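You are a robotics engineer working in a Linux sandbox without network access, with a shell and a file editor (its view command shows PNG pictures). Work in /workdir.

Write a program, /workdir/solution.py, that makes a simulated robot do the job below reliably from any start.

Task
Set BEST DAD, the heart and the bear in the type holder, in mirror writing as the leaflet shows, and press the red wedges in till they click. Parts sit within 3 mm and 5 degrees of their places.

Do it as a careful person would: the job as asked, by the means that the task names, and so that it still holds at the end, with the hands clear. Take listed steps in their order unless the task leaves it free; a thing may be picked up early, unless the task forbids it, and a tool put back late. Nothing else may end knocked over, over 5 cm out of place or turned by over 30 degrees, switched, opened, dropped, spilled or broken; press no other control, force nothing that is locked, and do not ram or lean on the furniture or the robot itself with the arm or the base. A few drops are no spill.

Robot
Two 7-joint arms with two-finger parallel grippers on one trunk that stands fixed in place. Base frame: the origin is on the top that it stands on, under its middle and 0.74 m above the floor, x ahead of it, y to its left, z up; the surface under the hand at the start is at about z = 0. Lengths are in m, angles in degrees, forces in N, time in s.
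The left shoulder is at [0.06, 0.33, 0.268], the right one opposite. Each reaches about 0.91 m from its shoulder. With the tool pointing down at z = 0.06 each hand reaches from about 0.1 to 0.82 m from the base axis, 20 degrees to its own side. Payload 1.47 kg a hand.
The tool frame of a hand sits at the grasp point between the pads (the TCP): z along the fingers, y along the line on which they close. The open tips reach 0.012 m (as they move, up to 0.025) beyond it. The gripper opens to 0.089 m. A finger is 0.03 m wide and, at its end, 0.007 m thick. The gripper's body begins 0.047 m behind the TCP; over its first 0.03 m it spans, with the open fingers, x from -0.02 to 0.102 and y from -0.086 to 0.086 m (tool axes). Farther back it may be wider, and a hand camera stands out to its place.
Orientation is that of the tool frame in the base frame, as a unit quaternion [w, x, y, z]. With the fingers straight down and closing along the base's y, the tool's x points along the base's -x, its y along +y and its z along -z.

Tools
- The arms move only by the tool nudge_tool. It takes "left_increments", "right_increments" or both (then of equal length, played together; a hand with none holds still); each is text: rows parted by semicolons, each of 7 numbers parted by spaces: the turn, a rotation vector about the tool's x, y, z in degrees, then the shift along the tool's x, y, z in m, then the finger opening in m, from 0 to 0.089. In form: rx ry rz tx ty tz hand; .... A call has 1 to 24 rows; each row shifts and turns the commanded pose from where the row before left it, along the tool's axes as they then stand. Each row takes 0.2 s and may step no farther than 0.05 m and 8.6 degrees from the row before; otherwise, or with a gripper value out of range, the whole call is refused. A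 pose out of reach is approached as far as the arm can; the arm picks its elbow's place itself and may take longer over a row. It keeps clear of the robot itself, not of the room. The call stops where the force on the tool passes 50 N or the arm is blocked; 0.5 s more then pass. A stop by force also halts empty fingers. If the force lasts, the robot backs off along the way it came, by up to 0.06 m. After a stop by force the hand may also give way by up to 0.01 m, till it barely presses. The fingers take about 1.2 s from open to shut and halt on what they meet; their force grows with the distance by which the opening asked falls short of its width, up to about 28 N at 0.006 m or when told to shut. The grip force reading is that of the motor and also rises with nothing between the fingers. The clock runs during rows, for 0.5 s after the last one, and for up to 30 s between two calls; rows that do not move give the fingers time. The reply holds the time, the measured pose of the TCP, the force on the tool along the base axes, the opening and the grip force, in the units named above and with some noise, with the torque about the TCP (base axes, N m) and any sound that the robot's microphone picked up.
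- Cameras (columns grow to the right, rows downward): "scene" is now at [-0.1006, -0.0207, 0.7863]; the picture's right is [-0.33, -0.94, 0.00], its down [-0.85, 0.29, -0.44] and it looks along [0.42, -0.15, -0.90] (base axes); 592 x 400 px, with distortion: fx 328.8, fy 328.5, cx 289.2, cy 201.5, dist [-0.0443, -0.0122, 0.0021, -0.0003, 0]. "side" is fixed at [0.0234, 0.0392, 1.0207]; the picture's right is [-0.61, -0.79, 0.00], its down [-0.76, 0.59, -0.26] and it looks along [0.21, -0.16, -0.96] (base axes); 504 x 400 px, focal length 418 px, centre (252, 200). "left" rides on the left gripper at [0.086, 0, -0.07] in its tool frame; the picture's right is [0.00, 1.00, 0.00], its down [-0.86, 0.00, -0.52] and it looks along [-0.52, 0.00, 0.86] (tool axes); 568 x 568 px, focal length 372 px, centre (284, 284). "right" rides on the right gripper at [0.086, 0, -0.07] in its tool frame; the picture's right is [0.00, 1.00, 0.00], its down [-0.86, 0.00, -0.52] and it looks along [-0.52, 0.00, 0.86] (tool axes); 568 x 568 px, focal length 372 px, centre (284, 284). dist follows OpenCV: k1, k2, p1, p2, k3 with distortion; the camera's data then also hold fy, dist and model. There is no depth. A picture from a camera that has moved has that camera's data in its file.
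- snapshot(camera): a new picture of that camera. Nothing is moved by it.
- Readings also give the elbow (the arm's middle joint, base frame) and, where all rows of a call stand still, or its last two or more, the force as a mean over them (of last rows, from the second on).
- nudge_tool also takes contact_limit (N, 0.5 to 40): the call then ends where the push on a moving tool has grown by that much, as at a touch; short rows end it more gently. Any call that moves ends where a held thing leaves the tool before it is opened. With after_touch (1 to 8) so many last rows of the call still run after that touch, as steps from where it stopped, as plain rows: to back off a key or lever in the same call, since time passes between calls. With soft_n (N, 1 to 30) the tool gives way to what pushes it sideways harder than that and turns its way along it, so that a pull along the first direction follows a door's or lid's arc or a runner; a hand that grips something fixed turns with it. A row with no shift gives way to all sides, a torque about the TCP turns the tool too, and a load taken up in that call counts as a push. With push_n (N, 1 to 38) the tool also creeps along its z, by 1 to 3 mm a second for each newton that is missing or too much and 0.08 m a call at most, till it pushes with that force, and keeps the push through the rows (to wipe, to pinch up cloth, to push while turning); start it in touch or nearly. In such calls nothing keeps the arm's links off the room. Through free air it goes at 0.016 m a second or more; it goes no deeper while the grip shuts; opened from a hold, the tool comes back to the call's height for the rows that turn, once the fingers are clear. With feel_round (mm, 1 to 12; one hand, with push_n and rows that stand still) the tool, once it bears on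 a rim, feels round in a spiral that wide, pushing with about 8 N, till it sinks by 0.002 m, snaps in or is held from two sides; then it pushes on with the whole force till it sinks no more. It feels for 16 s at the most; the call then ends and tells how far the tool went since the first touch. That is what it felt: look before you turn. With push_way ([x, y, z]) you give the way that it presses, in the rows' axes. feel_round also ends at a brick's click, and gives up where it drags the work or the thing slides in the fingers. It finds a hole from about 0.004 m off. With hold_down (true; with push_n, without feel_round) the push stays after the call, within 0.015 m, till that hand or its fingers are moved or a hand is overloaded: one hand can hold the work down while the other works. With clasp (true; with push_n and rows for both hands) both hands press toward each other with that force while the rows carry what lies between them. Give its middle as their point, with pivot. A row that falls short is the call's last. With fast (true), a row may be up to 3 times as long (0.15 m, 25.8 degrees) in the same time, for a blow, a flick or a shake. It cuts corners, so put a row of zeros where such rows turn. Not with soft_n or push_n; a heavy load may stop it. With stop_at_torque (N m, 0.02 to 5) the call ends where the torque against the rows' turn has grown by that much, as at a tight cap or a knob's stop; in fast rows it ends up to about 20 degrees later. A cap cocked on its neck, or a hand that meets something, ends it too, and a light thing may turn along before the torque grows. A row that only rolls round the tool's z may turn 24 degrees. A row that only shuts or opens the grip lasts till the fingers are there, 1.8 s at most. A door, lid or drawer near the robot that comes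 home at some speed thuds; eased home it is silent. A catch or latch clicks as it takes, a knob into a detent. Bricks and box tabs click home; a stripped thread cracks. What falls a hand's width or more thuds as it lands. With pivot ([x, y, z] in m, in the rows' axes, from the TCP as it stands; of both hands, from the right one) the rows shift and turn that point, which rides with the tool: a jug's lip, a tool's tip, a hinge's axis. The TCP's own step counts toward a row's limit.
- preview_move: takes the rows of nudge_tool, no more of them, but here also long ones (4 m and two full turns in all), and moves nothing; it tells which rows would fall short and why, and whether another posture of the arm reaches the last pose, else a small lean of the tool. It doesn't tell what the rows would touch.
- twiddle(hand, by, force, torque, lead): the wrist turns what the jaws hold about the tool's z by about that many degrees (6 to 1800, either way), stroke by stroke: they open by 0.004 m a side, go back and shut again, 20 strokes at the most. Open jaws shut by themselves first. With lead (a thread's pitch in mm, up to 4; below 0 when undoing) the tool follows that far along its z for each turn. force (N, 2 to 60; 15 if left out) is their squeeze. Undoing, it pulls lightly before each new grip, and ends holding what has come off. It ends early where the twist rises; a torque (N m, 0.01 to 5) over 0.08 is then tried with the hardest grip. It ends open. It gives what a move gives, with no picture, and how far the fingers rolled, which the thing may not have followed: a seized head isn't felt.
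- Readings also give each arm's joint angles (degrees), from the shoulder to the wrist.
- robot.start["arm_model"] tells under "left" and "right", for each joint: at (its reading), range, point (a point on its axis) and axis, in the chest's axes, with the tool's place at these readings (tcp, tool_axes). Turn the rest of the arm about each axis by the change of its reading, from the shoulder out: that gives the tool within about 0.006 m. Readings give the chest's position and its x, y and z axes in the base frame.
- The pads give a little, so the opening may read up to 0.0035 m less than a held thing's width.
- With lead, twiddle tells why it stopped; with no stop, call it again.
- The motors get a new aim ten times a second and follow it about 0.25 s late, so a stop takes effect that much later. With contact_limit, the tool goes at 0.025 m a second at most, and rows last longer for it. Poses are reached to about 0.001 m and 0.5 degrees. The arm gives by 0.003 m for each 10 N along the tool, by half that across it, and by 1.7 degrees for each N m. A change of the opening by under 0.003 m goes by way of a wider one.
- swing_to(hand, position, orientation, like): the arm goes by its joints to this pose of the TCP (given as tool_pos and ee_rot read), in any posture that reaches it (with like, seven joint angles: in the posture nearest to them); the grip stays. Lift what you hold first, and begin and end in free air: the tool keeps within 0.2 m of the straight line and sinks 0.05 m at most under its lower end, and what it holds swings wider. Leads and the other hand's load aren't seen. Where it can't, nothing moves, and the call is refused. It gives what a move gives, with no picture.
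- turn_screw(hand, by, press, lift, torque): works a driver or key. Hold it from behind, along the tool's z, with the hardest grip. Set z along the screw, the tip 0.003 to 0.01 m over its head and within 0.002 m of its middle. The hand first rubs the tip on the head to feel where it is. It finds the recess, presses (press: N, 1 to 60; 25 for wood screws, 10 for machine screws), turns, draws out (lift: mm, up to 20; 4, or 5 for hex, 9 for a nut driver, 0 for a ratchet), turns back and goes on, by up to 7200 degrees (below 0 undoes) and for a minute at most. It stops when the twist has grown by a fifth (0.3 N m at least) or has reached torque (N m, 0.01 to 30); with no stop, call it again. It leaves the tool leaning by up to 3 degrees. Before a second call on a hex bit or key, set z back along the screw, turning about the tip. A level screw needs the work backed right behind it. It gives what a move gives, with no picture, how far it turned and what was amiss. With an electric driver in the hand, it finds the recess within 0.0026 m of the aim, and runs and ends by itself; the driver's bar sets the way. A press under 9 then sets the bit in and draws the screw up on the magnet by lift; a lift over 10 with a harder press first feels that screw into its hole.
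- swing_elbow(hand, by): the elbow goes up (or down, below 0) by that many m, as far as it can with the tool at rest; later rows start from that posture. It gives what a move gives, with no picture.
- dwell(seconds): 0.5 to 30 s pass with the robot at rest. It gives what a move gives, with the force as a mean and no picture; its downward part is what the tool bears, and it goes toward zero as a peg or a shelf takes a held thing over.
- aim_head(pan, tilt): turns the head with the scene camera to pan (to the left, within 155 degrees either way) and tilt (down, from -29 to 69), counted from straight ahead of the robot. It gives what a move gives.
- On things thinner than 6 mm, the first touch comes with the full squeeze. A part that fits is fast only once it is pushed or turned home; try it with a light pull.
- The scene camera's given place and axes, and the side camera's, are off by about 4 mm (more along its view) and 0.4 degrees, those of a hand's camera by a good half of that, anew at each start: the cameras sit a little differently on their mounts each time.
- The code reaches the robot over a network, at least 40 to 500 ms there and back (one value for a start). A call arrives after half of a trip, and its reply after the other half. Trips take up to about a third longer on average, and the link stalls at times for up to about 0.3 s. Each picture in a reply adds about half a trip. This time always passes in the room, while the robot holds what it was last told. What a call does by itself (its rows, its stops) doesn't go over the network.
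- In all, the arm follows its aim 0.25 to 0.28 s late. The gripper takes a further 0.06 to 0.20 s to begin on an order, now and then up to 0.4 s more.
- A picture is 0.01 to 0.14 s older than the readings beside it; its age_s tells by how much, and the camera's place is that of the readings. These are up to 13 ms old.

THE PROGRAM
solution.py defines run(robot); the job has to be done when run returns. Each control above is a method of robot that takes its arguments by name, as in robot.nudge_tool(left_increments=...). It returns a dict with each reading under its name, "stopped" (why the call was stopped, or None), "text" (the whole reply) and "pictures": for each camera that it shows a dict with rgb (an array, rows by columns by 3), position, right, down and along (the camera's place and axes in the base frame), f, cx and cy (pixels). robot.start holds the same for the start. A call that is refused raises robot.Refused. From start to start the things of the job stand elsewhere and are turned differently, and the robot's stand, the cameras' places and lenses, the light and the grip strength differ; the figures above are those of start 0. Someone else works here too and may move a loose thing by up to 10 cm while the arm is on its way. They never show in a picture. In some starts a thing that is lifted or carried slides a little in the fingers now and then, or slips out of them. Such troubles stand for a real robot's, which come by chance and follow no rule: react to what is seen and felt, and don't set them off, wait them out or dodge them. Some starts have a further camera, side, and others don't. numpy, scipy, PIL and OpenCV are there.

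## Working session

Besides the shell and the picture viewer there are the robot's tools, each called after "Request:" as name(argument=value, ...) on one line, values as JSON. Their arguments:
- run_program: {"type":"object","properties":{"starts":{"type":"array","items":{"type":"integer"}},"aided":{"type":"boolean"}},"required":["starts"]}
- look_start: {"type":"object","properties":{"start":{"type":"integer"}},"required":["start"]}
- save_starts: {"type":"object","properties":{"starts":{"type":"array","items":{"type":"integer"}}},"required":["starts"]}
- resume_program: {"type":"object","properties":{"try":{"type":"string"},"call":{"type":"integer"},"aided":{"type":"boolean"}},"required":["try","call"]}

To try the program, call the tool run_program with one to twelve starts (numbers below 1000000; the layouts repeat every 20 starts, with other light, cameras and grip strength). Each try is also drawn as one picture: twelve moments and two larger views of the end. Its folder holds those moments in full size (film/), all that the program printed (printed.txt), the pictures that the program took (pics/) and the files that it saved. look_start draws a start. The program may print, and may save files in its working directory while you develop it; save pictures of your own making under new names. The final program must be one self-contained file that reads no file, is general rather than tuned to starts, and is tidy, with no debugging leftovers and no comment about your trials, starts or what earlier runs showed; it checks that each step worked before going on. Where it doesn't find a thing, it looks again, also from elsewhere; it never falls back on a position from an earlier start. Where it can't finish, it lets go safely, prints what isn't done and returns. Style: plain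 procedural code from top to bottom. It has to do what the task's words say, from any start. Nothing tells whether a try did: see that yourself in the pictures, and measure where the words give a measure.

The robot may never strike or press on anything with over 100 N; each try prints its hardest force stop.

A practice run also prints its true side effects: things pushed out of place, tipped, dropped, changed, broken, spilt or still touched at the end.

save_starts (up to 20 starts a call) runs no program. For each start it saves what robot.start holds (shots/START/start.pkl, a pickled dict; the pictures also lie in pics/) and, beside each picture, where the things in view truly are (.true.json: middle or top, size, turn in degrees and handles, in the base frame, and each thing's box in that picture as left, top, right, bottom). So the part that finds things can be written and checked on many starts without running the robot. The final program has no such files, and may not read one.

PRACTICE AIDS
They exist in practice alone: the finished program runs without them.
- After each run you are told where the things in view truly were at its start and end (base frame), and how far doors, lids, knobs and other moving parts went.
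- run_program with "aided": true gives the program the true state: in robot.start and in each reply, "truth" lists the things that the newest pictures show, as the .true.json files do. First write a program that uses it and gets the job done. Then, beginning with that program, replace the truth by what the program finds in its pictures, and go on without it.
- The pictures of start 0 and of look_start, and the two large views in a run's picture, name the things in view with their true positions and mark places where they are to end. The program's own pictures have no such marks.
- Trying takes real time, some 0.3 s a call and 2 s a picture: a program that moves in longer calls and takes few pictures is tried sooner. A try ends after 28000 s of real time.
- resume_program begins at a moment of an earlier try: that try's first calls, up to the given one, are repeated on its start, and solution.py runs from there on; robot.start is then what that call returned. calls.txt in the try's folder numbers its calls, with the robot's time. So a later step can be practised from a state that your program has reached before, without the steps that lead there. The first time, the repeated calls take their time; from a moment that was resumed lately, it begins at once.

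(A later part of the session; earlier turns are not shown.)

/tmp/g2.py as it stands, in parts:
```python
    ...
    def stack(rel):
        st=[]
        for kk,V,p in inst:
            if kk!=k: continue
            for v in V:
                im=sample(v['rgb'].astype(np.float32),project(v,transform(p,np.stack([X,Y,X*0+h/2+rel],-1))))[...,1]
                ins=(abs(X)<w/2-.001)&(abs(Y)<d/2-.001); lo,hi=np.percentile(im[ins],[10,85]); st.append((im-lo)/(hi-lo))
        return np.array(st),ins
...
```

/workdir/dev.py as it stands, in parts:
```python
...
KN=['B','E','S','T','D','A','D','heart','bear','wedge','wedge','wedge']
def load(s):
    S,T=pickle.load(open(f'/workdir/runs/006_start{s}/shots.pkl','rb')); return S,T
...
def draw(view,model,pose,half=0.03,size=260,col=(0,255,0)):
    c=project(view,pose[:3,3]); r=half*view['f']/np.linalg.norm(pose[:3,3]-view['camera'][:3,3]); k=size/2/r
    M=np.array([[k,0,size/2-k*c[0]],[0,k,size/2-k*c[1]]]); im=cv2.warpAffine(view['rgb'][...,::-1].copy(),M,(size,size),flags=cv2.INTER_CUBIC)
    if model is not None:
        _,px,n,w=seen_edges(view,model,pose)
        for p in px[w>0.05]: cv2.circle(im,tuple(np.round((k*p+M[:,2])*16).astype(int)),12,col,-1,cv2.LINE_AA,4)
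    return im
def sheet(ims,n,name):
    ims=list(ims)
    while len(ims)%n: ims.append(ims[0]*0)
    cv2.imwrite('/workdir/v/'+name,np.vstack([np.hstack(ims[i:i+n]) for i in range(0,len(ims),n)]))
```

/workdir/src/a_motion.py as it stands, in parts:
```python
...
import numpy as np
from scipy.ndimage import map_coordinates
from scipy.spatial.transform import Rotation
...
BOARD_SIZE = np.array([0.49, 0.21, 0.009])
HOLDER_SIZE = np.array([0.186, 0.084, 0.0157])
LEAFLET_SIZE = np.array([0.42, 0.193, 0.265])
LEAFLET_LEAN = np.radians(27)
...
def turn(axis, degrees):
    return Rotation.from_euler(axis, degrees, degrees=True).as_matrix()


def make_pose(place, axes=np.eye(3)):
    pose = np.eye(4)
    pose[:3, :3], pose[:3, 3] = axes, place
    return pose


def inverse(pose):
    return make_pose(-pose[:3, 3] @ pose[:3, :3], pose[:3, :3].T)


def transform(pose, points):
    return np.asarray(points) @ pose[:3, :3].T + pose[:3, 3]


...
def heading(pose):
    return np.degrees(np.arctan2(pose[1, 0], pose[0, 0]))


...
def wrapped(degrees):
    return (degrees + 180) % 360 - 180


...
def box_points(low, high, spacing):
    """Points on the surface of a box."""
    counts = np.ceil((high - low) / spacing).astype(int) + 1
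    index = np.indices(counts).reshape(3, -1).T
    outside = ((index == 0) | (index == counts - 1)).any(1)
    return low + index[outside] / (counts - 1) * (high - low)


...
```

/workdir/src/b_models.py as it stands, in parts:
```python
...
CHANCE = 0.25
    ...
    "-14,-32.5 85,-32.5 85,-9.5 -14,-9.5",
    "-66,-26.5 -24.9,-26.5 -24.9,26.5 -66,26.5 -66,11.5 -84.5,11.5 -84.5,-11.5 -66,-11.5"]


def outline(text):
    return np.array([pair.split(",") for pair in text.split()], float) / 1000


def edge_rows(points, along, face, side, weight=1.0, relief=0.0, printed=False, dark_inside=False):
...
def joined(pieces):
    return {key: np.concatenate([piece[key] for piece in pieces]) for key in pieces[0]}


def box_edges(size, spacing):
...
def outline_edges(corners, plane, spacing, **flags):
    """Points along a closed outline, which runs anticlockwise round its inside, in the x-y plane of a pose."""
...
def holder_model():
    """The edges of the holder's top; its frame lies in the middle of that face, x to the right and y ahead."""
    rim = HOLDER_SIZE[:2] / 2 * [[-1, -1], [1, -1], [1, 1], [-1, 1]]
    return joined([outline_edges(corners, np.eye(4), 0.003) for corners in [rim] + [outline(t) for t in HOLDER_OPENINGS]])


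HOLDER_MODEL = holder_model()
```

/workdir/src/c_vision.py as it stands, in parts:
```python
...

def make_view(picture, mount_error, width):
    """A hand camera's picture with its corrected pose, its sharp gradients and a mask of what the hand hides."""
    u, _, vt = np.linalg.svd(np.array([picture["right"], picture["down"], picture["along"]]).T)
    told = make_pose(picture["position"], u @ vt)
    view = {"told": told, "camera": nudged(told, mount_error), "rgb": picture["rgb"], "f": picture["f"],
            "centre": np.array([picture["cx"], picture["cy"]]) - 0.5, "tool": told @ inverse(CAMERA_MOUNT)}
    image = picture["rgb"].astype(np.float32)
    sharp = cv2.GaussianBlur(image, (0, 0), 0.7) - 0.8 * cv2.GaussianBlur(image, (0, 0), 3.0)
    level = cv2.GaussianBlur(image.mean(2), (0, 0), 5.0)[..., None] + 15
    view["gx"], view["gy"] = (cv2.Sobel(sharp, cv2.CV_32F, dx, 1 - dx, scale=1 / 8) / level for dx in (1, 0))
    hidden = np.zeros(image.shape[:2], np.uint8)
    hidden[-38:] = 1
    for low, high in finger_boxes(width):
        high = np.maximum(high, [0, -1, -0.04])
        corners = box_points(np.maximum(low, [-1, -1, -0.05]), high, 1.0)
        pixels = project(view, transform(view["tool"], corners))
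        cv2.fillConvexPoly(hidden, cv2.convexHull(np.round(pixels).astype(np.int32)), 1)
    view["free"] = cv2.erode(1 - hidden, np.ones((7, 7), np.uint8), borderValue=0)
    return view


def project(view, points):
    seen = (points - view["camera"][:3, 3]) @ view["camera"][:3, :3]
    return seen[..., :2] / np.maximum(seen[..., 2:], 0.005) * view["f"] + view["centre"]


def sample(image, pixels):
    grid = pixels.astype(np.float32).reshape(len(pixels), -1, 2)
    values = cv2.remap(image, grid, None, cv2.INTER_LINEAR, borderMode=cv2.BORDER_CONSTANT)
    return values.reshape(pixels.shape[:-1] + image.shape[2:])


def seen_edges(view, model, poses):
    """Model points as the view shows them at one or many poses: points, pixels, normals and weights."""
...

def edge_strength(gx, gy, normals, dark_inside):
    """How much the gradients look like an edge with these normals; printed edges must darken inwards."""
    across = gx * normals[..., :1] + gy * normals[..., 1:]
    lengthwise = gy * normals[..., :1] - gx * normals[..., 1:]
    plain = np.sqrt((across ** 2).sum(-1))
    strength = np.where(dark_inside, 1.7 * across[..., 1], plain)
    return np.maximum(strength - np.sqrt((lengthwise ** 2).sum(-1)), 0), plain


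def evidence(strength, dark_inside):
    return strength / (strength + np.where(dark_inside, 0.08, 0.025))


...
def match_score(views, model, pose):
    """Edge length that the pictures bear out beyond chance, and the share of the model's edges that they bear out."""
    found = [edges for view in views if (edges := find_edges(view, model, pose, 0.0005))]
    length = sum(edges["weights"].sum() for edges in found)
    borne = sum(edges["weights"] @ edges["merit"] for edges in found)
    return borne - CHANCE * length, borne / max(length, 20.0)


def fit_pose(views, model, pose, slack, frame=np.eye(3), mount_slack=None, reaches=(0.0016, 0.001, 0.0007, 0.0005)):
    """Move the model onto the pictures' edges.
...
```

View /workdir/v/a.png

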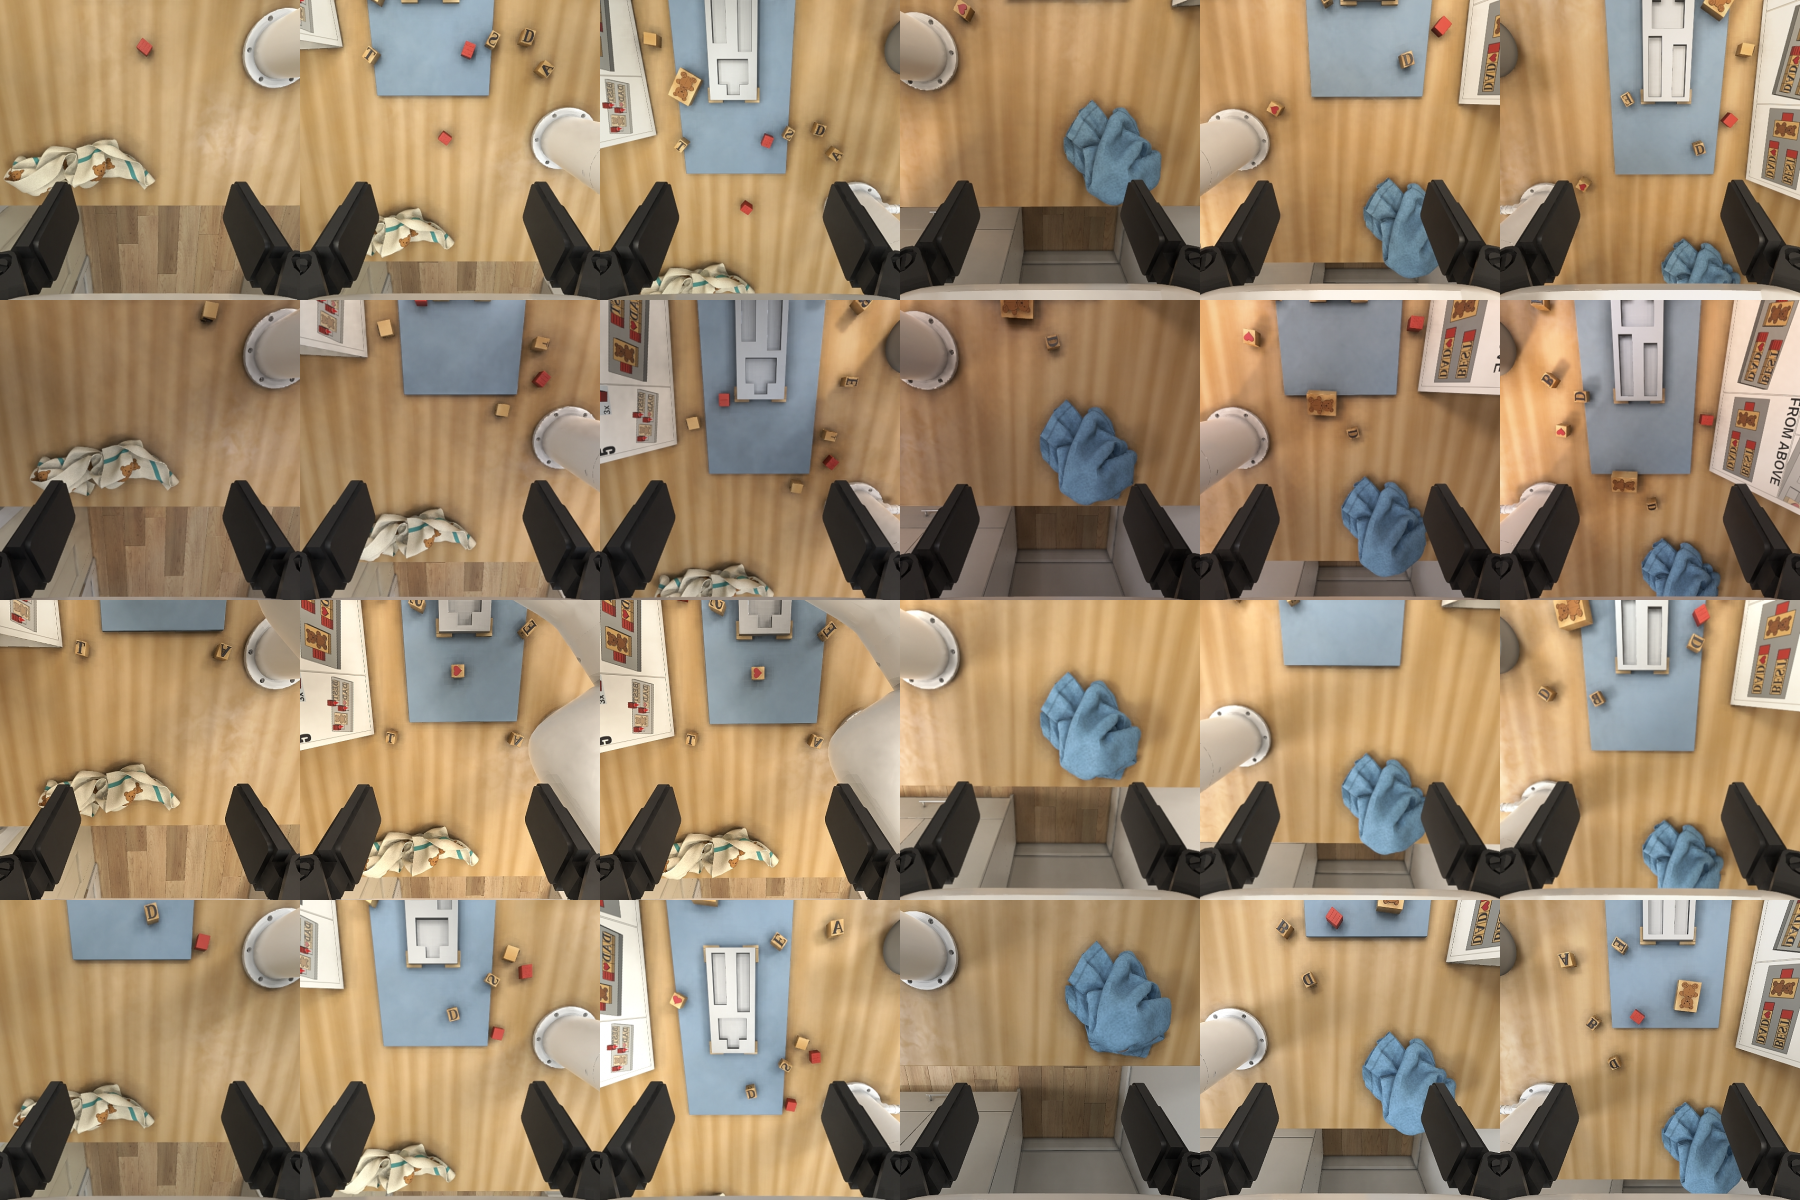

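```bash
cd /workdir; grep -v '^$' runs/006_start17/printed.txt | cut -c1-260 | head -20; head -12 runs/006_start17/calls.txt | cut -c1-200; python - <<'EOF'
import pickle,numpy as np
np.set_printoptions(precision=3,suppress=True,linewidth=200)
for s in range(20):
    r=pickle.load(open(f'shots/{s}/start.pkl','rb'))
    print(s,r['left_tool_pos'],r['left_joint angles'],r['right_tool_pos'],r['right_joint angles'],r['chest position'],r['left_elbow'])
print(r.keys()); print(r['arm_model'])
EOF
```

```text
go right [ 0.33 -0.45  0.31] [-90.   0.   0.] err [ 4.  -1.1 -0.4] [-0.1  0.2  0.2] w 0.0887 0.1 F [-0.3, -0.2, 0.0]  9.2 []
go left [0.29 0.14 0.3 ] [90. 14.  0.] err [  3.6 157.3   0.7] [-0.2 -0.   0.1] w 0.0887 0.1 F [-1.0, 0.7, -0.3]  13.9 ["left hand out of reach, approached as far as the arm can: row 1 (row 1: the arm would meet the robot's body; short by 0.036 m and 0.0 degre
go left [0.27 0.05 0.25] [90. 14. -0.] err [ 23.6 247.4  50.7] [ 0. -0.  0.] w 0.0887 0.1 F [1.1, 0.1, -0.1]  15.2 ["left hand out of reach, approached as far as the arm can: row 1 (row 1: the arm would meet the robot's body; short by 0.042 m and 0.0 degrees)"
go left [0.27 0.07 0.1 ] [90.  0.  0.] err [ 23.6 227.4 200.7] [-0.2 14.   0.2] w 0.0887 0.0 F [-0.5, 0.5, -0.3]  16.1 ["left hand out of reach, approached as far as the arm can: row 1 (row 1: the arm would meet the robot's body; short by 0.044 m and 2.0 degre
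go left [0.25 0.05 0.13] [180.  20.   0.] err [ 43.6 247.4 170.7] [-26.5  -4.8  86.2] w 0.0887 0.0 F [-1.1, 0.6, 0.2]  17.4 ["left hand out of reach, approached as far as the arm can: row 1 (row 1: the arm would meet the robot's body; short by 0.024 m and 7.0 
go left [0.27 0.03 0.1 ] [270.   0.   0.] err [ 23.6 267.4 200.7] [  21.9    0.3 -178.5] w 0.0887 0.1 F [-0.3, 0.0, -0.3]  19.6 ["left hand out of reach, approached as far as the arm can: row 1 (row 1: the arm would meet the robot's body; short by 0.013 m and 
go left [0.25 0.05 0.07] [180. -10.   0.] err [105.6 160.1  68.9] [-10.8  -7.4 -93.8] w 0.0887 0.0 F [0.6, 0.5, 0.2]  26.6 []
go left [0.3537 0.1149 0.08  ] [59.  0.  0.] err [-2.7 -4.7  0. ] [ 0.3  0.  -0.2] w 0.0887 0.2 F [0.1, -0.1, 0.1]  55.6 []
go left [0.351  0.1102 0.2   ] [59.  0.  0.] err [ 4.6  3.2 -1.2] [-0.  0.  0.] w 0.0887 0.1 F [0.7, 0.7, -0.5]  57.4 []
go left [0.3331 0.1097 0.08  ] [149.   0.   0.] err [-3.4  2.4  1.8] [-0.1 -0.2  0.1] w 0.0887 0.0 F [0.4, -0.3, 0.7]  62.5 []
go left [0.3307 0.0762 0.2   ] [239.  20.   0.] err [ 3.4 -2.2 -1.2] [ 0.1 -0.1 -0.2] w 0.0887 0.2 F [0.1, 0.9, 0.7]  68.7 []
go left [ 0.1079 -0.082   0.071 ] [7. 0. 0.] err [-4.2  1.8 -0.8] [-0.2 -0.1  0.1] w 0.0887 0.1 F [0.5, 0.2, 0.3]  82.2 []
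go left [0.3696 0.0546 0.2   ] [76.  0.  0.] err [ 4.4 -0.3  2.3] [ 0.2 -0.  -0.1] w 0.0887 0.1 F [0.4, -0.2, 0.7]  86.8 []
go left [0.3696 0.0546 0.2   ] [76.  0.  0.] err [-2.7  1.4 -5.1] [-0.2  0.3  0. ] w 0.0887 0.2 F [-0.4, 0.3, -0.6]  90.5 []
go left [0.3369 0.0471 0.079 ] [166.  20.   0.] err [-2.7  0.8  5.1] [0.3 0.  0.1] w 0.0887 0.0 F [0.7, 0.5, 0.9]  95.9 []
go left [0.3624 0.0254 0.079 ] [256.   0.   0.] err [ 3.5 -3.6 -1.1] [-0.  -0.2  0.2] w 0.0887 0.1 F [0.3, 0.1, -0.5]  103.3 []
{'stopped': None, 'text': 'every row is in reach', 'every row is in reach': '', 'truth': [{'name': 'wood type letter', 'centre': [0.189, -0.092, 0.02], 'size': [0.018, 0.022, 0.023], 'yaw': 26.0, 'tilt': 0, 'foot_top_z': [0.009, 0.032]}, {'name': 'wood type le
{'stopped': None, 'text': 'left hand would fall short: row 2 (row 2: the arm is stretched; short by 0.477 m and 0.0 degrees; no clear posture reaches the last pose from here)', 'left hand would fall short': 'row 2 (row 2: the arm is stretched; short by 0.477 m
go left [0.33 0.45 0.31] [90.  0.  0.] err [-1.5  4.8  0.7] [-0.2  0.1 -0. ] w 0.0887 0.1 F [0.3, -0.2, -0.8]  124.5 []
go right [ 0.29 -0.14  0.3 ] [-90.  14.   0.] err [-4.1 -0.1 -2.4] [ 0.  -0.4 -0.2] w 0.0887 0.1 F [0.2, 0.1, -0.2]  130.0 []
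1 1.1 s nudge_tool
2 4.4 s nudge_tool
3 5.7 s nudge_tool
4 9.2 s nudge_tool
5 10.6 s nudge_tool
6 10.8 s snapshot
7 12.6 s nudge_tool
8 12.8 s snapshot
9 13.9 s nudge_tool
10 14.1 s snapshot
11 15.2 s nudge_tool
12 16.1 s nudge_tool
0 [0.3877, 0.0554, 0.3369] [35.5, -10.1, 4.0, 110.0, 0.8, 80.0, -140.7] [0.364, -0.2861, 0.3212] [70.2, -50.1, -39.8, 130.0, -29.5, 92.3, -139.2] [0.0001, 0.0, 0.268] [0.0594, 0.3291, 0.5666]
1 [0.4399, 0.1436, 0.2473] [39.7, -9.7, -12.8, 124.0, -2.4, 65.5, -151.9] [0.4101, -0.2143, 0.2746] [78.5, -34.8, -48.3, 128.8, -25.9, 77.3, -138.1] [-0.0, -0.0001, 0.268] [0.0679, 0.337, 0.5631]
2 [0.3736, 0.1177, 0.332] [60.8, -21.2, -21.9, 119.3, -7.9, 80.6, -138.4] [0.4388, -0.1473, 0.2862] [83.3, -18.7, -50.6, 118.8, -15.0, 73.9, -141.5] [-0.0, -0.0002, 0.268] [0.0478, 0.3889, 0.5592]
3 [0.3615, 0.151, 0.3301] [53.6, -26.5, -17.9, 124.1, -8.0, 81.4, -141.3] [0.4328, -0.1645, 0.2913] [86.0, -24.7, -52.2, 120.1, -19.9, 76.3, -138.7] [-0.0, -0.0, 0.2677] [0.0195, 0.4066, 0.552]
4 [0.4898, 0.0185, 0.3129] [18.5, 10.8, 19.7, 90.5, -3.7, 79.4, -141.5] [0.4659, -0.3745, 0.2495] [73.5, -38.4, -64.9, 124.3, -35.3, 77.0, -156.7] [-0.0001, -0.0, 0.268] [0.1521, 0.2811, 0.5484]
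5 [0.4234, 0.1872, 0.275] [38.6, -17.5, -15.2, 126.3, -4.8, 70.6, -154.3] [0.4422, -0.1365, 0.2472] [52.2, -9.3, -24.0, 123.0, -4.2, 65.6, -149.7] [0.0001, -0.0002, 0.2679] [0.0403, 0.3657, 0.5637]
6 [0.4011, 0.2308, 0.3028] [76.3, -38.0, -45.0, 126.6, -26.1, 83.1, -138.6] [0.4499, -0.1097, 0.2725] [32.2, -5.6, -2.6, 115.8, -0.3, 69.8, -150.3] [0.0001, -0.0, 0.2681] [0.0627, 0.4868, 0.5214]
7 [0.3505, 0.1748, 0.3445] [52.8, -30.7, -18.1, 124.6, -9.2, 84.9, -142.1] [0.3699, -0.1291, 0.319] [63.0, -23.9, -24.4, 123.0, -9.8, 79.1, -137.7] [0.0, 0.0001, 0.2679] [0.0091, 0.4248, 0.5432]
8 [0.329, 0.3256, 0.3571] [58.0, -52.9, -31.7, 128.3, -25.0, 99.0, -146.7] [0.5199, -0.0223, 0.3038] [14.7, 16.0, 22.9, 85.5, -6.3, 79.7, -142.1] [-0.0002, 0.0001, 0.2679] [-0.0262, 0.5178, 0.4817]
9 [0.4061, 0.4332, 0.3565] [-33.6, -23.2, 13.4, 117.8, 5.2, 84.8, 158.2] [0.3892, -0.0432, 0.2923] [37.2, -8.2, 3.6, 115.3, 0.5, 72.9, -139.4] [-0.0, -0.0001, 0.2681] [0.0083, 0.2829, 0.5579]
10 [0.4739, 0.3978, 0.2826] [-55.5, -15.6, 41.5, 119.8, 10.8, 72.3, 161.5] [0.3805, -0.0923, 0.3432] [45.9, -15.6, -7.9, 114.0, -2.2, 81.5, -141.4] [-0.0, -0.0, 0.268] [0.0662, 0.2752, 0.5589]
11 [0.4587, 0.2996, 0.2764] [52.9, -21.0, -42.2, 124.1, -14.6, 72.3, -162.8] [0.4858, -0.1173, 0.2548] [21.5, 0.2, 5.0, 112.2, 0.0, 67.6, -153.5] [-0.0001, -0.0002, 0.2678] [0.0469, 0.4063, 0.5543]
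12 [0.4628, -0.0024, 0.3174] [28.0, 8.7, 12.7, 91.9, -2.0, 79.6, -139.0] [0.471, -0.4343, 0.2529] [-73.3, -17.1, 53.7, 122.8, 14.8, 68.2, 153.5] [-0.0001, -0.0001, 0.2681] [0.1369, 0.2754, 0.5512]
13 [0.4593, 0.0556, 0.2634] [29.2, 1.7, 5.4, 109.1, -0.2, 69.2, -145.3] [0.3415, -0.1919, 0.355] [62.9, -36.3, -25.2, 124.5, -14.6, 89.1, -137.6] [-0.0, -0.0001, 0.2682] [0.1096, 0.2933, 0.5595]
14 [0.348, 0.1798, 0.3358] [52.8, -32.0, -18.5, 126.8, -9.8, 83.9, -142.1] [0.4293, -0.1724, 0.2845] [82.3, -25.0, -50.1, 122.3, -19.6, 75.2, -139.8] [-0.0001, 0.0001, 0.2678] [0.0033, 0.4323, 0.5445]
15 [0.4088, 0.2167, 0.294] [71.1, -31.5, -42.4, 126.7, -21.1, 78.5, -142.3] [0.3758, -0.1105, 0.3079] [51.1, -19.0, -13.9, 122.4, -4.6, 76.2, -140.9] [-0.0001, -0.0, 0.2679] [0.0556, 0.4564, 0.5388]
16 [0.3652, 0.1416, 0.3071] [61.4, -26.1, -24.0, 126.6, -10.5, 77.7, -138.1] [0.4014, -0.2302, 0.2924] [76.9, -38.5, -46.1, 128.2, -27.0, 81.7, -138.0] [0.0001, 0.0001, 0.268] [0.0366, 0.416, 0.5522]
17 [0.4929, 0.4128, 0.2954] [-51.8, -9.5, 38.0, 113.8, 6.1, 73.8, 164.2] [0.4621, -0.0274, 0.2622] [20.9, 5.4, 16.8, 105.0, -1.7, 69.8, -141.8] [-0.0001, 0.0001, 0.2679] [0.0815, 0.3047, 0.5656]
18 [0.3779, 0.103, 0.341] [43.6, -17.2, -6.8, 115.8, -2.0, 81.3, -142.5] [0.4708, -0.3021, 0.2496] [76.4, -29.4, -62.1, 124.6, -27.1, 72.2, -153.5] [0.0, 0.0, 0.2679] [0.0372, 0.3602, 0.5653]
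19 [0.3953, 0.5043, 0.2729] [-60.3, -22.1, 28.5, 128.6, 10.9, 71.4, 142.8] [0.3872, 0.0583, 0.2937] [45.7, 5.6, 4.4, 99.4, -0.4, 75.0, -129.8] [0.0001, 0.0001, 0.2679] [0.0495, 0.2575, 0.5552]
dict_keys(['stopped', 'text', 'time', 'left_tool_pos', 'left_ee_rot', 'left_force', 'left_torque', 'left_width', 'left_grip_force', 'left_joint angles', 'left_elbow', 'right_tool_pos', 'right_ee_rot', 'right_force', 'right_torque', 'right_width', 'right_grip_force', 'right_joint angles', 'right_elbow', 'chest position', 'chest axes', 'head pan, tilt', 'pictures', 'arm_model'])
{'left': {'at': [-60.34, -22.12, 28.45, 128.6, 10.91, 71.39, 142.81], 'range': [[-175.0, 175.0], [-116.0, 118.0], [-175.0, 175.0], [-3.0, 181.0], [-175.0, 175.0], [-95.0, 178.0], [-175.0, 175.0]], 'point': [[0.06, 0.33, 0.0], [0.06, 0.33, 0.0], [0.0054, 0.2341, 0.2715], [0.0483, 0.2589, 0.2888], [0.335, 0.4582, 0.2516], [0.335, 0.4582, 0.2516], [0.3955, 0.5042, 0.1546]], 'axis': [[0.0, 0.0, -1.0], [-0.869, 0.4948, 0.0], [0.1863, 0.3273, -0.9264], [-0.5457, 0.8186, 0.1794], [-0.7548, -0.5731, 0.3192], [-0.6047, 0.7964, 0.0001], [0.0001, -0.0001, 1.0]], 'slides': [False, False, False, False, False, False, False], 'tcp': [0.3955, 0.5042, 0.0048], 'tool_axes': [[-1.0, -0.0004, 0.0001], [-0.0004, 1.0, 0.0001], [-0.0001, 0.0001, -1.0]]}, 'right': {'at': [45.69, 5.61, 4.4, 99.44, -0.45, 74.97, -129.83], 'range': [[-175.0, 175.0], [-116.0, 118.0], [-175.0, 175.0], [-3.0, 181.0], [-175.0, 175.0], [-95.0, 178.0], [-175.0, 175.0]], 'point': [[0.06, -0.33, 0.0], [0.06, -0.33, 0.0], [0.08, -0.3095, 0.2916], [0.1135, -0.2694, 0.2865], [0.3386, -0.0003, 0.2726], [0.3386, -0.0003, 0.2726], [0.3873, 0.0581, 0.1756]], 'axis': [[0.0, 0.0, 1.0], [-0.7156, 0.6985, 0.0], [0.0682, 0.0699, 0.9952], [-0.7669, 0.6418, 0.0075], [0.6183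, 0.7419, -0.2593], [-0.7682, 0.6402, -0.0001], [0.0001, 0.0, -1.0]], 'slides': [False, False, False, False, False, False, False], 'tcp': [0.3873, 0.0581, 0.0258], 'tool_axes': [[-1.0, -0.0003, -0.0001], [-0.0003, 1.0, 0.0], [0.0001, 0.0, -1.0]]}}
```

```bash
cd /workdir
python - <<'EOF'
s=open('/workdir/src/b_models.py').read()
g=open('/tmp/glyphtext').read()
s=s.replace('''-84.5,-11.5 -66,-11.5"]
''','''-84.5,-11.5 -66,-11.5"]
WIDTHS = {"B": 18, "E": 16, "S": 15, "T": 17, "D": 19, "A": 21, "heart": 20, "bear": 40, "wedge": 18}
SIZES = {kind: np.array([width, 52 if kind == "bear" else 22, 20 if kind == "wedge" else 21.4]) / 1000
         for kind, width in WIDTHS.items()}
RELIEF = 0.0014
RESTS = [np.eye(3), turn("x", 90), turn("x", -90), turn("y", 90), turn("y", -90), turn("x", 180)]
'''+g)
s=s.replace('''HOLDER_MODEL = holder_model()
''','''def part_model(kind, spacing):
    """The edges of a block and of its raised face; its frame lies in its middle, x to the right and z up."""
    relief = RELIEF / 3 if kind == "wedge" else RELIEF
    face = make_pose([0, 0, SIZES[kind][2] / 2 + relief - 0.0002])
    return joined(box_edges(SIZES[kind] - 0.0003, spacing) + [
        outline_edges(outline(text), face, spacing * 0.75, relief=relief, dark_inside=kind != "wedge")
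        for text in GLYPHS[kind]])


HOLDER_MODEL = holder_model()
BOARD_MODEL = joined(box_edges(BOARD_SIZE, 0.01))
FINE_MODELS = {kind: part_model(kind, 0.0024 if kind == "bear" else 0.0012) for kind in SIZES}
COARSE_MODELS = {kind: part_model(kind, 0.005 if kind == "bear" else 0.0025) for kind in SIZES}
''')
open('/workdir/src/b_models.py','w').write(s)

s=open('/workdir/src/c_vision.py').read()
s=s.replace('''def make_view(picture, mount_error, width):''','''def gradients(rgb):
    """Gradients of each colour with the slow shading taken out, relative to the local brightness."""
    image = rgb.astype(np.float32)
    sharp = cv2.GaussianBlur(image, (0, 0), 0.7) - 0.8 * cv2.GaussianBlur(image, (0, 0), 3.0)
    level = cv2.GaussianBlur(image.mean(2), (0, 0), 5.0)[..., None] + 15
    return [cv2.Sobel(sharp, cv2.CV_32F, dx, 1 - dx, scale=1 / 8) / level for dx in (1, 0)]


def make_view(picture, mount_error, width):''')
s=s.replace('''    image = picture["rgb"].astype(np.float32)
    sharp = cv2.GaussianBlur(image, (0, 0), 0.7) - 0.8 * cv2.GaussianBlur(image, (0, 0), 3.0)
    level = cv2.GaussianBlur(image.mean(2), (0, 0), 5.0)[..., None] + 15
    view["gx"], view["gy"] = (cv2.Sobel(sharp, cv2.CV_32F, dx, 1 - dx, scale=1 / 8) / level for dx in (1, 0))
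    hidden = np.zeros(image.shape[:2], np.uint8)
''','''    view["gx"], view["gy"] = gradients(picture["rgb"])
    hidden = np.zeros(picture["rgb"].shape[:2], np.uint8)
''')
open('/workdir/src/c_vision.py','w').write(s)
EOF
cat > src/d_search.py <<'EOF'


# ---------------------------------------------------------------- finding things

def top_view(view, middle, half, step):
    """The view redrawn as if taken straight down, with one pixel for each step at the height of middle."""
    counts = np.round(np.broadcast_to(half, 2) / step).astype(int)
    x, y = np.meshgrid(np.arange(-counts[0], counts[0] + 1), np.arange(counts[1], -counts[1] - 1, -1))
    ground = middle + step * np.stack([x, y, 0 * x], -1)
    pixels = project(view, ground)
    eye = view["camera"][:3, 3]
    top = {"camera": make_pose(eye, np.diag([1.0, -1.0, -1.0])), "f": (eye[2] - middle[2]) / step, "ground": ground,
           "centre": counts + (eye - middle)[:2] * [1, -1] / step, "rgb": sample(view["rgb"], pixels),
           "free": cv2.erode(sample(view["free"], pixels), np.ones((3, 3), np.uint8))}
    top["gx"], top["gy"] = (gradient * top["free"][..., None] for gradient in gradients(top["rgb"]))
    return top


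def edge_maps(top):
    """Evidence for plain and for printed edges of 16 directions, at half the resolution."""
    maps = []
    for dark_inside in (False, True):
        for angle in np.arange(8 + 8 * dark_inside) * np.pi / 8:
            strength, _ = edge_strength(top["gx"], top["gy"], np.float32([np.cos(angle), np.sin(angle)]), dark_inside)
            merit = cv2.dilate(np.float32(evidence(strength, dark_inside)), np.ones((3, 3)))
            maps.append(((merit - CHANCE) * top["free"])[::2, ::2])
    return np.array(maps, np.float32)


def slide_models(views, guesses, middle, reach, step):
    """Slide each guess, a model with many poses, level over the pictures; gives the best scores and their poses."""
    shifts = int(round(reach / step))
    window = 2 * shifts + 1
    totals = [np.zeros((len(poses), window ** 2), np.float32) for _, poses in guesses]
    for view in views:
        top = top_view(view, middle, step * (shifts + round(0.046 / step)), step / 2)
        maps = sliding_window_view(edge_maps(top), (window, window), (1, 2))
        top["free"] = np.ones_like(top["free"])
        for total, (model, poses) in zip(totals, guesses):
            _, pixels, normals, weights = seen_edges(top, model, poses)
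            use = weights.max(0) > 0
            direction = np.round(np.arctan2(normals[:, use, 1], normals[:, use, 0]) * 8 / np.pi).astype(int)
            layer = np.where(model["dark_inside"][use], 8 + direction % 16, direction % 8)
            cells = np.clip(np.round(pixels[:, use] / 2).astype(int) - shifts, 0, maps.shape[1] - 1)
            patches = maps[layer, cells[..., 1], cells[..., 0]].reshape(len(poses), use.sum(), -1)
            total += (np.float32(weights[:, None, use]) @ patches)[:, 0]
    results = []
    for total, (_, poses) in zip(totals, guesses):
        row, column = np.divmod(total.argmax(1), window)
        moved = poses.copy()
        moved[:, 0, 3] += (column - shifts) * step
        moved[:, 1, 3] -= (row - shifts) * step
        results.append((total.max(1), moved))
    return results


def half_height(kind, axes):
    """How far a part with these axes reaches below its middle."""
    return np.abs(axes[2]) @ SIZES[kind] / 2 + (RELIEF if axes[2, 2] < -0.9 else 0.0)


def supports(job, place):
    """Planes on which a part near this place may rest: the table, the board, the board's rim or the holder."""
    local = transform(inverse(job["board"]), [*place[:2], 0])[:2]
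    beyond = np.abs(local) - BOARD_SIZE[:2] / 2
    heights = [0.0] * int(beyond.max() > -0.005) + [BOARD_SIZE[2]] * int(beyond.max() < 0.015)
    if (np.abs(local) < HOLDER_SIZE[:2] / 2 + 0.005).all():
        heights += [job["holder"][2, 3] + lift for lift in (-SLOT_DEPTH, 0.0, 0.0118)]
    planes = [make_pose([*place[:2], height]) for height in heights]
    if -0.01 < beyond.max() < 0.04:
        axis = beyond.argmax()
        outward = job["board"][:3, axis] * np.sign(local[axis])
        for slope in np.radians([12, 24]):
            axes = Rotation.from_rotvec(np.cross([0, 0, slope], outward)).as_matrix()
            planes.append(make_pose([*place[:2], BOARD_SIZE[2] - beyond.max() * np.tan(slope)], axes))
    return planes


def red_share(views, kind, pose):
    points = transform(pose, box_points(-0.35 * SIZES[kind], 0.35 * SIZES[kind], 0.005))
    reds = []
    for view in views:
        pixels = project(view, points)
        red, green, blue = sample(view["rgb"], pixels[:, None])[:, 0].T.astype(float)
        reds.append(((red > 1.6 * green) & (red - green > 3 * (green - blue)))[sample(view["free"], pixels[:, None])[:, 0] > 0])
    reds = np.concatenate(reds)
    return reds.mean() if len(reds) else 0.0


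def same_reading(first, second):
    """Whether two readings give the same kind, lying the same way."""
    axes = first["pose"][:3, :3].T @ second["pose"][:3, :3]
    return first["kind"] == second["kind"] and axes[2, 2] > 0.8 and (axes[0, 0] > 0.8 or first["kind"] == "wedge" and axes[0, 0] < -0.8)


def read_part(job, views, place, reach, step, tries):
    """What part lies within reach of the place, and how: the best reading with its lead over any other one."""
    yaws = turn("z", np.arange(0, 360, 6 if step < 0.0015 else 10)[:, None])
    guesses, labels = [], []
    for plane in supports(job, place):
        leaning = plane[2, 2] < 0.999
        for kind, model in COARSE_MODELS.items():
            for rest in RESTS[:1 if leaning else None]:
                poses = np.tile(np.eye(4), (len(yaws), 1, 1))
                poses[:, :3, :3] = plane[:3, :3] @ yaws @ rest
                poses[:, :3, 3] = plane[:3, 3] + [0, 0, half_height(kind, rest) / plane[2, 2]]
                guesses.append((model, poses))
                labels.append((kind, leaning))
    peaks = []
    for label, (scores, poses) in zip(labels, slide_models(views, guesses, np.array([*place[:2], 0.02]), reach, step)):
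        for index in np.flatnonzero((scores >= np.roll(scores, 1)) & (scores > np.roll(scores, -1))):
            peaks.append((scores[index], *label, poses[index]))
    readings = []
    for _, kind, leaning, pose in sorted(peaks, key=lambda peak: -peak[0]):
        if (red_share(views, kind, pose) > 0.7) != (kind == "wedge"):
            continue
        slack = [0.002, 0.002, 0.002, 0.08, 0.08, 0.1] if leaning else [0.002, 0.002, 0.0003, 0.004, 0.004, 0.1]
        pose, _ = fit_pose(views, FINE_MODELS[kind], pose, slack)
        score, share = match_score(views, FINE_MODELS[kind], pose)
        readings.append({"kind": kind, "pose": pose, "score": score * (0.95 if leaning else 1), "share": share})
        if len(readings) == tries:
            break
    if not readings:
        return None
    best = max(readings, key=lambda reading: reading["score"])
    best["lead"] = best["score"] - max([0] + [other["score"] for other in readings if not same_reading(best, other)])
    best["all"] = readings
    return best
EOF
sed -i 's/^from scipy.ndimage import map_coordinates/from numpy.lib.stride_tricks import sliding_window_view/; s/^LEAFLET_SIZE/SLOT_DEPTH = 0.011\nLEAFLET_SIZE/' src/a_motion.py
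cat >> dev.py <<'EOF'
def mkjob(T):
    H=[t for t in T if t['name']=='type holder'][0]['centre']
    return dict(holder=make_pose([H[0],H[1],0.0247],turn('z',-90)),board=make_pose([H[0],H[1],0.0045],turn('z',-90)))
def restname(p):
    z=p[2,:3]; k=np.abs(z).argmax(); return ('+' if z[k]>0 else '-')+'xyz'[k]+'%2d'%np.degrees(np.arccos(min(1,abs(z[k]))))
EOF
cat > /tmp/t1.py <<'EOF'
exec(open('/workdir/dev.py').read())
cal=pickle.load(open('/workdir/cal.pkl','rb'))
ims=[]
for s in map(int,sys.argv[1:]):
    S,T=load(s); job=mkjob(T); P=[t for t in T if t['name'][:4] not in('type','sett')]
    for tag,side,p,w in S:
        if isinstance(tag,str): continue
        i,t=tag; v=make_view(p,cal[s,side],w); t0=time.time()
        c=np.array(t['centre']); px=project(v,c)
        if not(100<px[0]<468 and 100<px[1]<468): continue
        r=read_part(job,[v],c+[0.003,-0.002,0],0.008,0.001,20)
        if r is None: print(s,i,'none'); continue
        k=KN[P.index(t)] if len(P)==12 else '?'
        o=sorted([x for x in r['all'] if not same_reading(x,r)],key=lambda x:-x['score'])
        print(len(ims),s,k,t['tilt'],'->',r['kind'],restname(r['pose']),'err',np.round((r['pose'][:3,3]-c)*1000,1),'dyaw %.0f'%wrapped(heading(r['pose'])-t['yaw']),'sc %.0f sh %.2f lead %.1f'%(r['score'],r['share'],r['lead']),'rank',[x is r for x in r['all']].index(True),(o[0]['kind'],restname(o[0]['pose'])) if o else '','%.1fs'%(time.time()-t0),'' if k==r['kind'] else 'WRONG')
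        ims.append(draw(v,FINE_MODELS[r['kind']],r['pose'],0.024 if r['kind']!='bear' else .045,160)); cv2.putText(ims[-1],str(len(ims)-1),(2,14),0,.5,(255,255,255))
sheet(ims,11,'a.png')
EOF
python /tmp/t1.py 16 15
```

```text
0 16 S 90 -> E +x 0 err [ 0.2 -0.1  0.1] dyaw -42 sc 44 sh 0.81 lead 0.0 rank 13 ('E', '-x 0') 0.5s WRONG
1 16 S 90 -> bear -z 0 err [11.5 -3.   4.1] dyaw -176 sc -3 sh 0.22 lead -3.2 rank 0 ('bear', '-z 0') 0.4s WRONG
2 16 D 0 -> D +z 0 err [ 0.9 -0.3 -0.3] dyaw 1 sc 86 sh 0.71 lead 32.5 rank 0 ('E', '+z 0') 0.5s 
3 16 D 0 -> D +z 0 err [ 1.  -0.1 -0. ] dyaw 1 sc 100 sh 0.70 lead 29.5 rank 0 ('B', '+z 0') 0.6s 
4 16 D 0 -> D +z 0 err [ 1.  -0.1  0.1] dyaw 1 sc 104 sh 0.73 lead 44.5 rank 0 ('B', '+z 0') 0.6s 
5 16 heart 0 -> heart +z 0 err [ 0.5  0.1 -0.4] dyaw 1 sc 66 sh 0.64 lead 27.8 rank 0 ('D', '-z 0') 0.3s 
6 16 heart 0 -> heart +z 0 err [ 0.2  0.5 -0.2] dyaw -0 sc 61 sh 0.60 lead 14.2 rank 0 ('heart', '+y 0') 0.3s 
7 16 heart 0 -> heart +z 0 err [ 0.   0.3 -0.3] dyaw 0 sc 68 sh 0.72 lead 27.0 rank 0 ('heart', '+y 0') 0.3s 
8 16 bear 17 -> bear +z16 err [ 0.1  0.4 -0.3] dyaw -0 sc 69 sh 0.66 lead 36.6 rank 1 ('bear', '+z16') 0.5s 
9 16 bear 17 -> bear +z14 err [ 0.7 -1.   0.8] dyaw -0 sc 61 sh 0.62 lead 43.5 rank 0 ('bear', '+z14') 0.4s 
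10 16 wedge 0 -> wedge +z 0 err [ 0.5  0.6 -0.3] dyaw -0 sc 81 sh 0.63 lead 30.3 rank 1 ('wedge', '-z 0') 0.4s 
11 16 wedge 0 -> wedge +z 0 err [0.6 0.6 0.1] dyaw 179 sc 55 sh 0.55 lead 18.5 rank 0 ('wedge', '-z 0') 0.4s 
12 16 wedge 0 -> wedge +z 0 err [ 0.6  0.  -0.1] dyaw 179 sc 85 sh 0.66 lead 34.5 rank 0 ('wedge', '-z 0') 0.3s 
13 16 E 0 -> E +z 0 err [-0.2 -0.1  0.2] dyaw 1 sc 89 sh 0.67 lead 45.6 rank 0 ('T', '+z 0') 0.3s 
14 16 T 90 -> T +y 0 err [0.1 0.2 0.2] dyaw -179 sc 42 sh 0.68 lead 0.0 rank 7 ('T', '-y 0') 0.4s 
15 16 T 90 -> T -y 0 err [ 0.5 -0.3  0.3] dyaw 0 sc 50 sh 0.61 lead 8.3 rank 0 ('T', '+y 0') 0.5s 
16 16 A 90 -> A +x 0 err [ 0.2 -0.3 -0.2] dyaw -72 sc 49 sh 0.68 lead 0.0 rank 14 ('A', '+x 0') 0.4s 
17 16 D 0 -> D +z 0 err [0.2 0.9 0.2] dyaw -0 sc 78 sh 0.61 lead 33.6 rank 0 ('B', '+z 0') 0.3s 
18 16 D 0 -> D +z 0 err [-0.4  0.8  0.2] dyaw -0 sc 64 sh 0.56 lead 23.9 rank 0 ('B', '+z 0') 0.3s 
19 16 wedge 0 -> wedge +z 0 err [0.6 0.4 0.2] dyaw 0 sc 60 sh 0.58 lead 26.2 rank 1 ('wedge', '-z 0') 0.3s 
20 15 B 0 -> B +z 0 err [-0.8 -0.3 -0. ] dyaw -0 sc 83 sh 0.67 lead 13.9 rank 0 ('D', '+z 0') 0.4s 
21 15 B 0 -> B +z 0 err [-0.8 -0.4  0. ] dyaw -0 sc 57 sh 0.55 lead 18.8 rank 0 ('D', '+z 0') 0.5s 
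22 15 B 0 -> B +z 0 err [-0.3 -0.4  0. ] dyaw 0 sc 79 sh 0.67 lead 22.7 rank 0 ('D', '+z 0') 0.4s 
23 15 E 0 -> E +z 0 err [-0.4 -0.2 -0.1] dyaw 0 sc 96 sh 0.70 lead 43.2 rank 0 ('E', '+z 0') 0.3s 
24 15 E 0 -> E +z 0 err [-0.2 -0.5 -0.1] dyaw 0 sc 97 sh 0.71 lead 41.5 rank 0 ('E', '+z 0') 0.4s 
25 15 E 0 -> E +z 0 err [-0.2 -0.4 -0.3] dyaw 0 sc 98 sh 0.71 lead 39.0 rank 0 ('B', '+z 0') 0.3s 
26 15 D 0 -> D +z 0 err [-0.1 -0.5 -0. ] dyaw 1 sc 98 sh 0.69 lead 37.6 rank 0 ('B', '+z 0') 0.3s 
27 15 D 0 -> D +z 0 err [ 0.1 -0.4  0. ] dyaw 1 sc 98 sh 0.70 lead 30.0 rank 0 ('B', '+z 0') 0.4s 
28 15 D 0 -> D +z 0 err [-0.  -0.3 -0.1] dyaw 0 sc 108 sh 0.74 lead 28.5 rank 0 ('B', '+z 0') 0.3s 
29 15 A 0 -> A +z 0 err [ 0.2 -0.8 -0.3] dyaw 1 sc 84 sh 0.68 lead 40.2 rank 0 ('A', '-x 0') 0.3s 
30 15 D 0 -> D +z 0 err [-0.3  0.1  0.1] dyaw -0 sc 87 sh 0.65 lead 32.7 rank 0 ('B', '+z 0') 0.3s 
31 15 D 0 -> D +z 0 err [ 0.  0. -0.] dyaw 0 sc 74 sh 0.59 lead 29.7 rank 0 ('B', '+z 0') 0.3s 
32 15 D 0 -> D +z 0 err [ 0.2 -0.2  0.1] dyaw 1 sc 91 sh 0.66 lead 25.3 rank 0 ('B', '+z 0') 0.3s 
33 15 heart 0 -> heart +z 0 err [ 0.1 -0.4 -0.4] dyaw 1 sc 73 sh 0.68 lead 24.5 rank 0 ('D', '-z 0') 0.4s 
34 15 heart 0 -> heart +z 0 err [-0.3 -0.4 -0.3] dyaw 1 sc 58 sh 0.72 lead 28.4 rank 1 ('heart', '+z10') 0.3s 
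35 15 heart 0 -> heart +z 0 err [ 0.1 -0.2 -0.4] dyaw 1 sc 83 sh 0.74 lead 23.0 rank 0 ('heart', '-z 0') 0.4s 
36 15 wedge 0 -> wedge +z 0 err [-0.4 -0.1 -0.2] dyaw -179 sc 78 sh 0.66 lead 29.0 rank 0 ('wedge', '-y 0') 0.3s 
37 15 wedge 0 -> wedge +z 0 err [ 0.2 -0.8  0.1] dyaw 1 sc 60 sh 0.57 lead 19.3 rank 1 ('wedge', '-z 0') 0.3s 
38 15 wedge 0 -> wedge +z 0 err [-0.2 -0.4 -0.3] dyaw 1 sc 87 sh 0.70 lead 36.2 rank 0 ('wedge', '-y 0') 0.3s 
39 15 S 0 -> S +z 0 err [-0.  -0.2  0.1] dyaw -0 sc 93 sh 0.72 lead 22.4 rank 0 ('S', '+z 0') 0.5s 
40 15 S 0 -> S +z 0 err [ 0.5 -0.3  0.1] dyaw 0 sc 84 sh 0.68 lead 15.3 rank 0 ('S', '+z 0') 0.4s 
41 15 S 0 -> S +z 0 err [ 0.8 -0.   0.4] dyaw -0 sc 95 sh 0.73 lead 20.2 rank 0 ('S', '+z 0') 0.4s 
42 15 T 90 -> B +x 0 err [ 0.7 -1.  -0.2] dyaw 176 sc 55 sh 0.83 lead 0.0 rank 13 ('B', '-x 0') 0.4s WRONG
43 15 T 90 -> T -x 0 err [ 1.  -0.9 -0.1] dyaw 140 sc 66 sh 0.68 lead 6.7 rank 0 ('T', '+x 0') 0.4s 
44 15 bear 0 -> bear +z 0 err [-0.1  0.4  0.6] dyaw 0 sc 94 sh 0.71 lead 32.8 rank 0 ('bear', '-z 0') 0.3s 
45 15 bear 0 -> bear +z 0 err [-0.  -0.   0.8] dyaw 0 sc 96 sh 0.72 lead 30.1 rank 0 ('bear', '-z 0') 0.3s 
46 15 bear 0 -> bear +z 0 err [ 0.1 -0.3  0.8] dyaw 0 sc 78 sh 0.72 lead 29.4 rank 0 ('bear', '-z 0') 0.3s 
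47 15 wedge 0 -> wedge +z 0 err [-0.  -0.1 -0. ] dyaw 0 sc 83 sh 0.64 lead 23.7 rank 0 ('wedge', '-z 0') 0.3s 
48 15 wedge 0 -> wedge +z 0 err [ 0.4 -1.2 -0.1] dyaw -0 sc 95 sh 0.69 lead 34.7 rank 0 ('wedge', '-z 0') 0.3s 
49 15 wedge 0 -> wedge +z 0 err [ 0.5 -1.1  0.1] dyaw 180 sc 86 sh 0.70 lead 35.1 rank 1 ('wedge', '+y 0') 0.3s 
```

```bash
cd /workdir; python /tmp/t1.py 5 17 8 2 > /tmp/o.txt; wc -l /tmp/o.txt; awk '{for(i=1;i<=NF;i++) if($i=="lead") l=$(i+1); if(l<18 || /WRONG/ || $4!=0) print}' /tmp/o.txt
```

```text
99 /tmp/o.txt
5 5 T 0 -> T +z 0 err [-0.4  0.2  0.1] dyaw 1 sc 86 sh 0.70 lead 16.6 rank 0 ('T', '+z 0') 0.9s 
6 5 heart 0 -> bear -z 0 err [2.  5.4 1.1] dyaw -57 sc -12 sh 0.13 lead -11.6 rank 5 ('bear', '-z 0') 0.5s WRONG
7 5 heart 0 -> bear -y 0 err [-5.   4.1 15. ] dyaw -143 sc -6 sh 0.14 lead -5.7 rank 5 ('bear', '+y 0') 0.4s WRONG
8 5 heart 0 -> bear +x 0 err [4.9 5.9 9. ] dyaw -4 sc -13 sh 0.06 lead -13.2 rank 16 ('bear', '+x 0') 0.5s WRONG
15 5 B 90 -> B -y 0 err [-0.9  0.6 -0.1] dyaw -179 sc 32 sh 0.67 lead 0.0 rank 2 ('B', '+y 0') 0.5s 
16 5 B 90 -> B +y 0 err [-1.1  0.4  0. ] dyaw -0 sc 56 sh 0.65 lead 0.2 rank 0 ('B', '-y 0') 0.6s 
17 5 S 0 -> S +z 0 err [-0.3 -0.  -0. ] dyaw 0 sc 86 sh 0.70 lead 15.7 rank 0 ('S', '+z 0') 0.6s 
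30 5 wedge 90 -> wedge -x 0 err [-0.9  1.  -0.1] dyaw -55 sc 68 sh 0.68 lead 7.1 rank 1 ('wedge', '+x 0') 0.6s 
31 5 wedge 90 -> wedge +x 0 err [-1.   0.3 -0.2] dyaw 112 sc 60 sh 0.78 lead 0.0 rank 3 ('wedge', '-x 0') 0.5s 
32 17 B 0 -> B +z 0 err [ 0.  -1.1  0.2] dyaw -1 sc 97 sh 0.70 lead 16.6 rank 0 ('D', '+z 0') 0.3s 
35 17 S 0 -> S +z 0 err [ 0.2 -0.3  0.2] dyaw 1 sc 88 sh 0.74 lead 17.4 rank 0 ('S', '+z 0') 0.3s 
43 17 wedge 90 -> wedge +y 0 err [-0.2  0.4 -0.1] dyaw -1 sc 87 sh 0.74 lead 29.1 rank 0 ('wedge', '+y 0') 0.4s 
44 17 wedge 90 -> wedge -y 0 err [-0.9 -0.7  0. ] dyaw 180 sc 62 sh 0.78 lead 3.0 rank 5 ('wedge', '-y 0') 0.4s 
54 17 bear 17 -> bear +z17 err [1.  0.5 0.2] dyaw -1 sc 70 sh 0.64 lead 24.1 rank 0 ('bear', '+z16') 0.5s 
55 17 bear 17 -> bear +z17 err [ 0.6  0.9 -0.2] dyaw -1 sc 77 sh 0.65 lead 39.5 rank 0 ('bear', '+z14') 0.6s 
56 17 bear 17 -> bear +z14 err [-0.7  0.7  1.1] dyaw -1 sc 65 sh 0.66 lead 38.3 rank 0 ('bear', '+z14') 0.6s 
60 8 B 90 -> B -y 0 err [-0.4  0.7 -0.2] dyaw 180 sc 59 sh 0.66 lead 0.3 rank 0 ('B', '+y 0') 0.4s 
61 8 B 90 -> B +y 0 err [-0.4  0.7 -0.2] dyaw 0 sc 58 sh 0.66 lead 0.4 rank 0 ('B', '+y 0') 0.4s 
64 8 S 90 -> S +x 0 err [-0.8  0.4 -0.7] dyaw 16 sc 61 sh 0.73 lead 0.1 rank 18 ('S', '-x 0') 0.4s 
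65 8 S 90 -> S -x 0 err [-0.7  0.2 -0.6] dyaw 180 sc 62 sh 0.65 lead 2.5 rank 2 ('S', '+x 0') 0.4s 
96 2 T 90 -> B +x 0 err [ 0.7 -1.6 -0.1] dyaw 45 sc 46 sh 0.64 lead 0.0 rank 15 ('B', '-x 0') 0.4s WRONG
97 2 wedge 0 -> wedge +z 0 err [ 0.3  1.5 -0.5] dyaw 180 sc 68 sh 0.57 lead 11.4 rank 1 ('wedge', '-z 0') 0.4s 
98 2 wedge 0 -> wedge +z 0 err [ 0.3  0.9 -0.5] dyaw 0 sc 67 sh 0.57 lead 12.8 rank 0 ('wedge', '-z 0') 0.4s 
```

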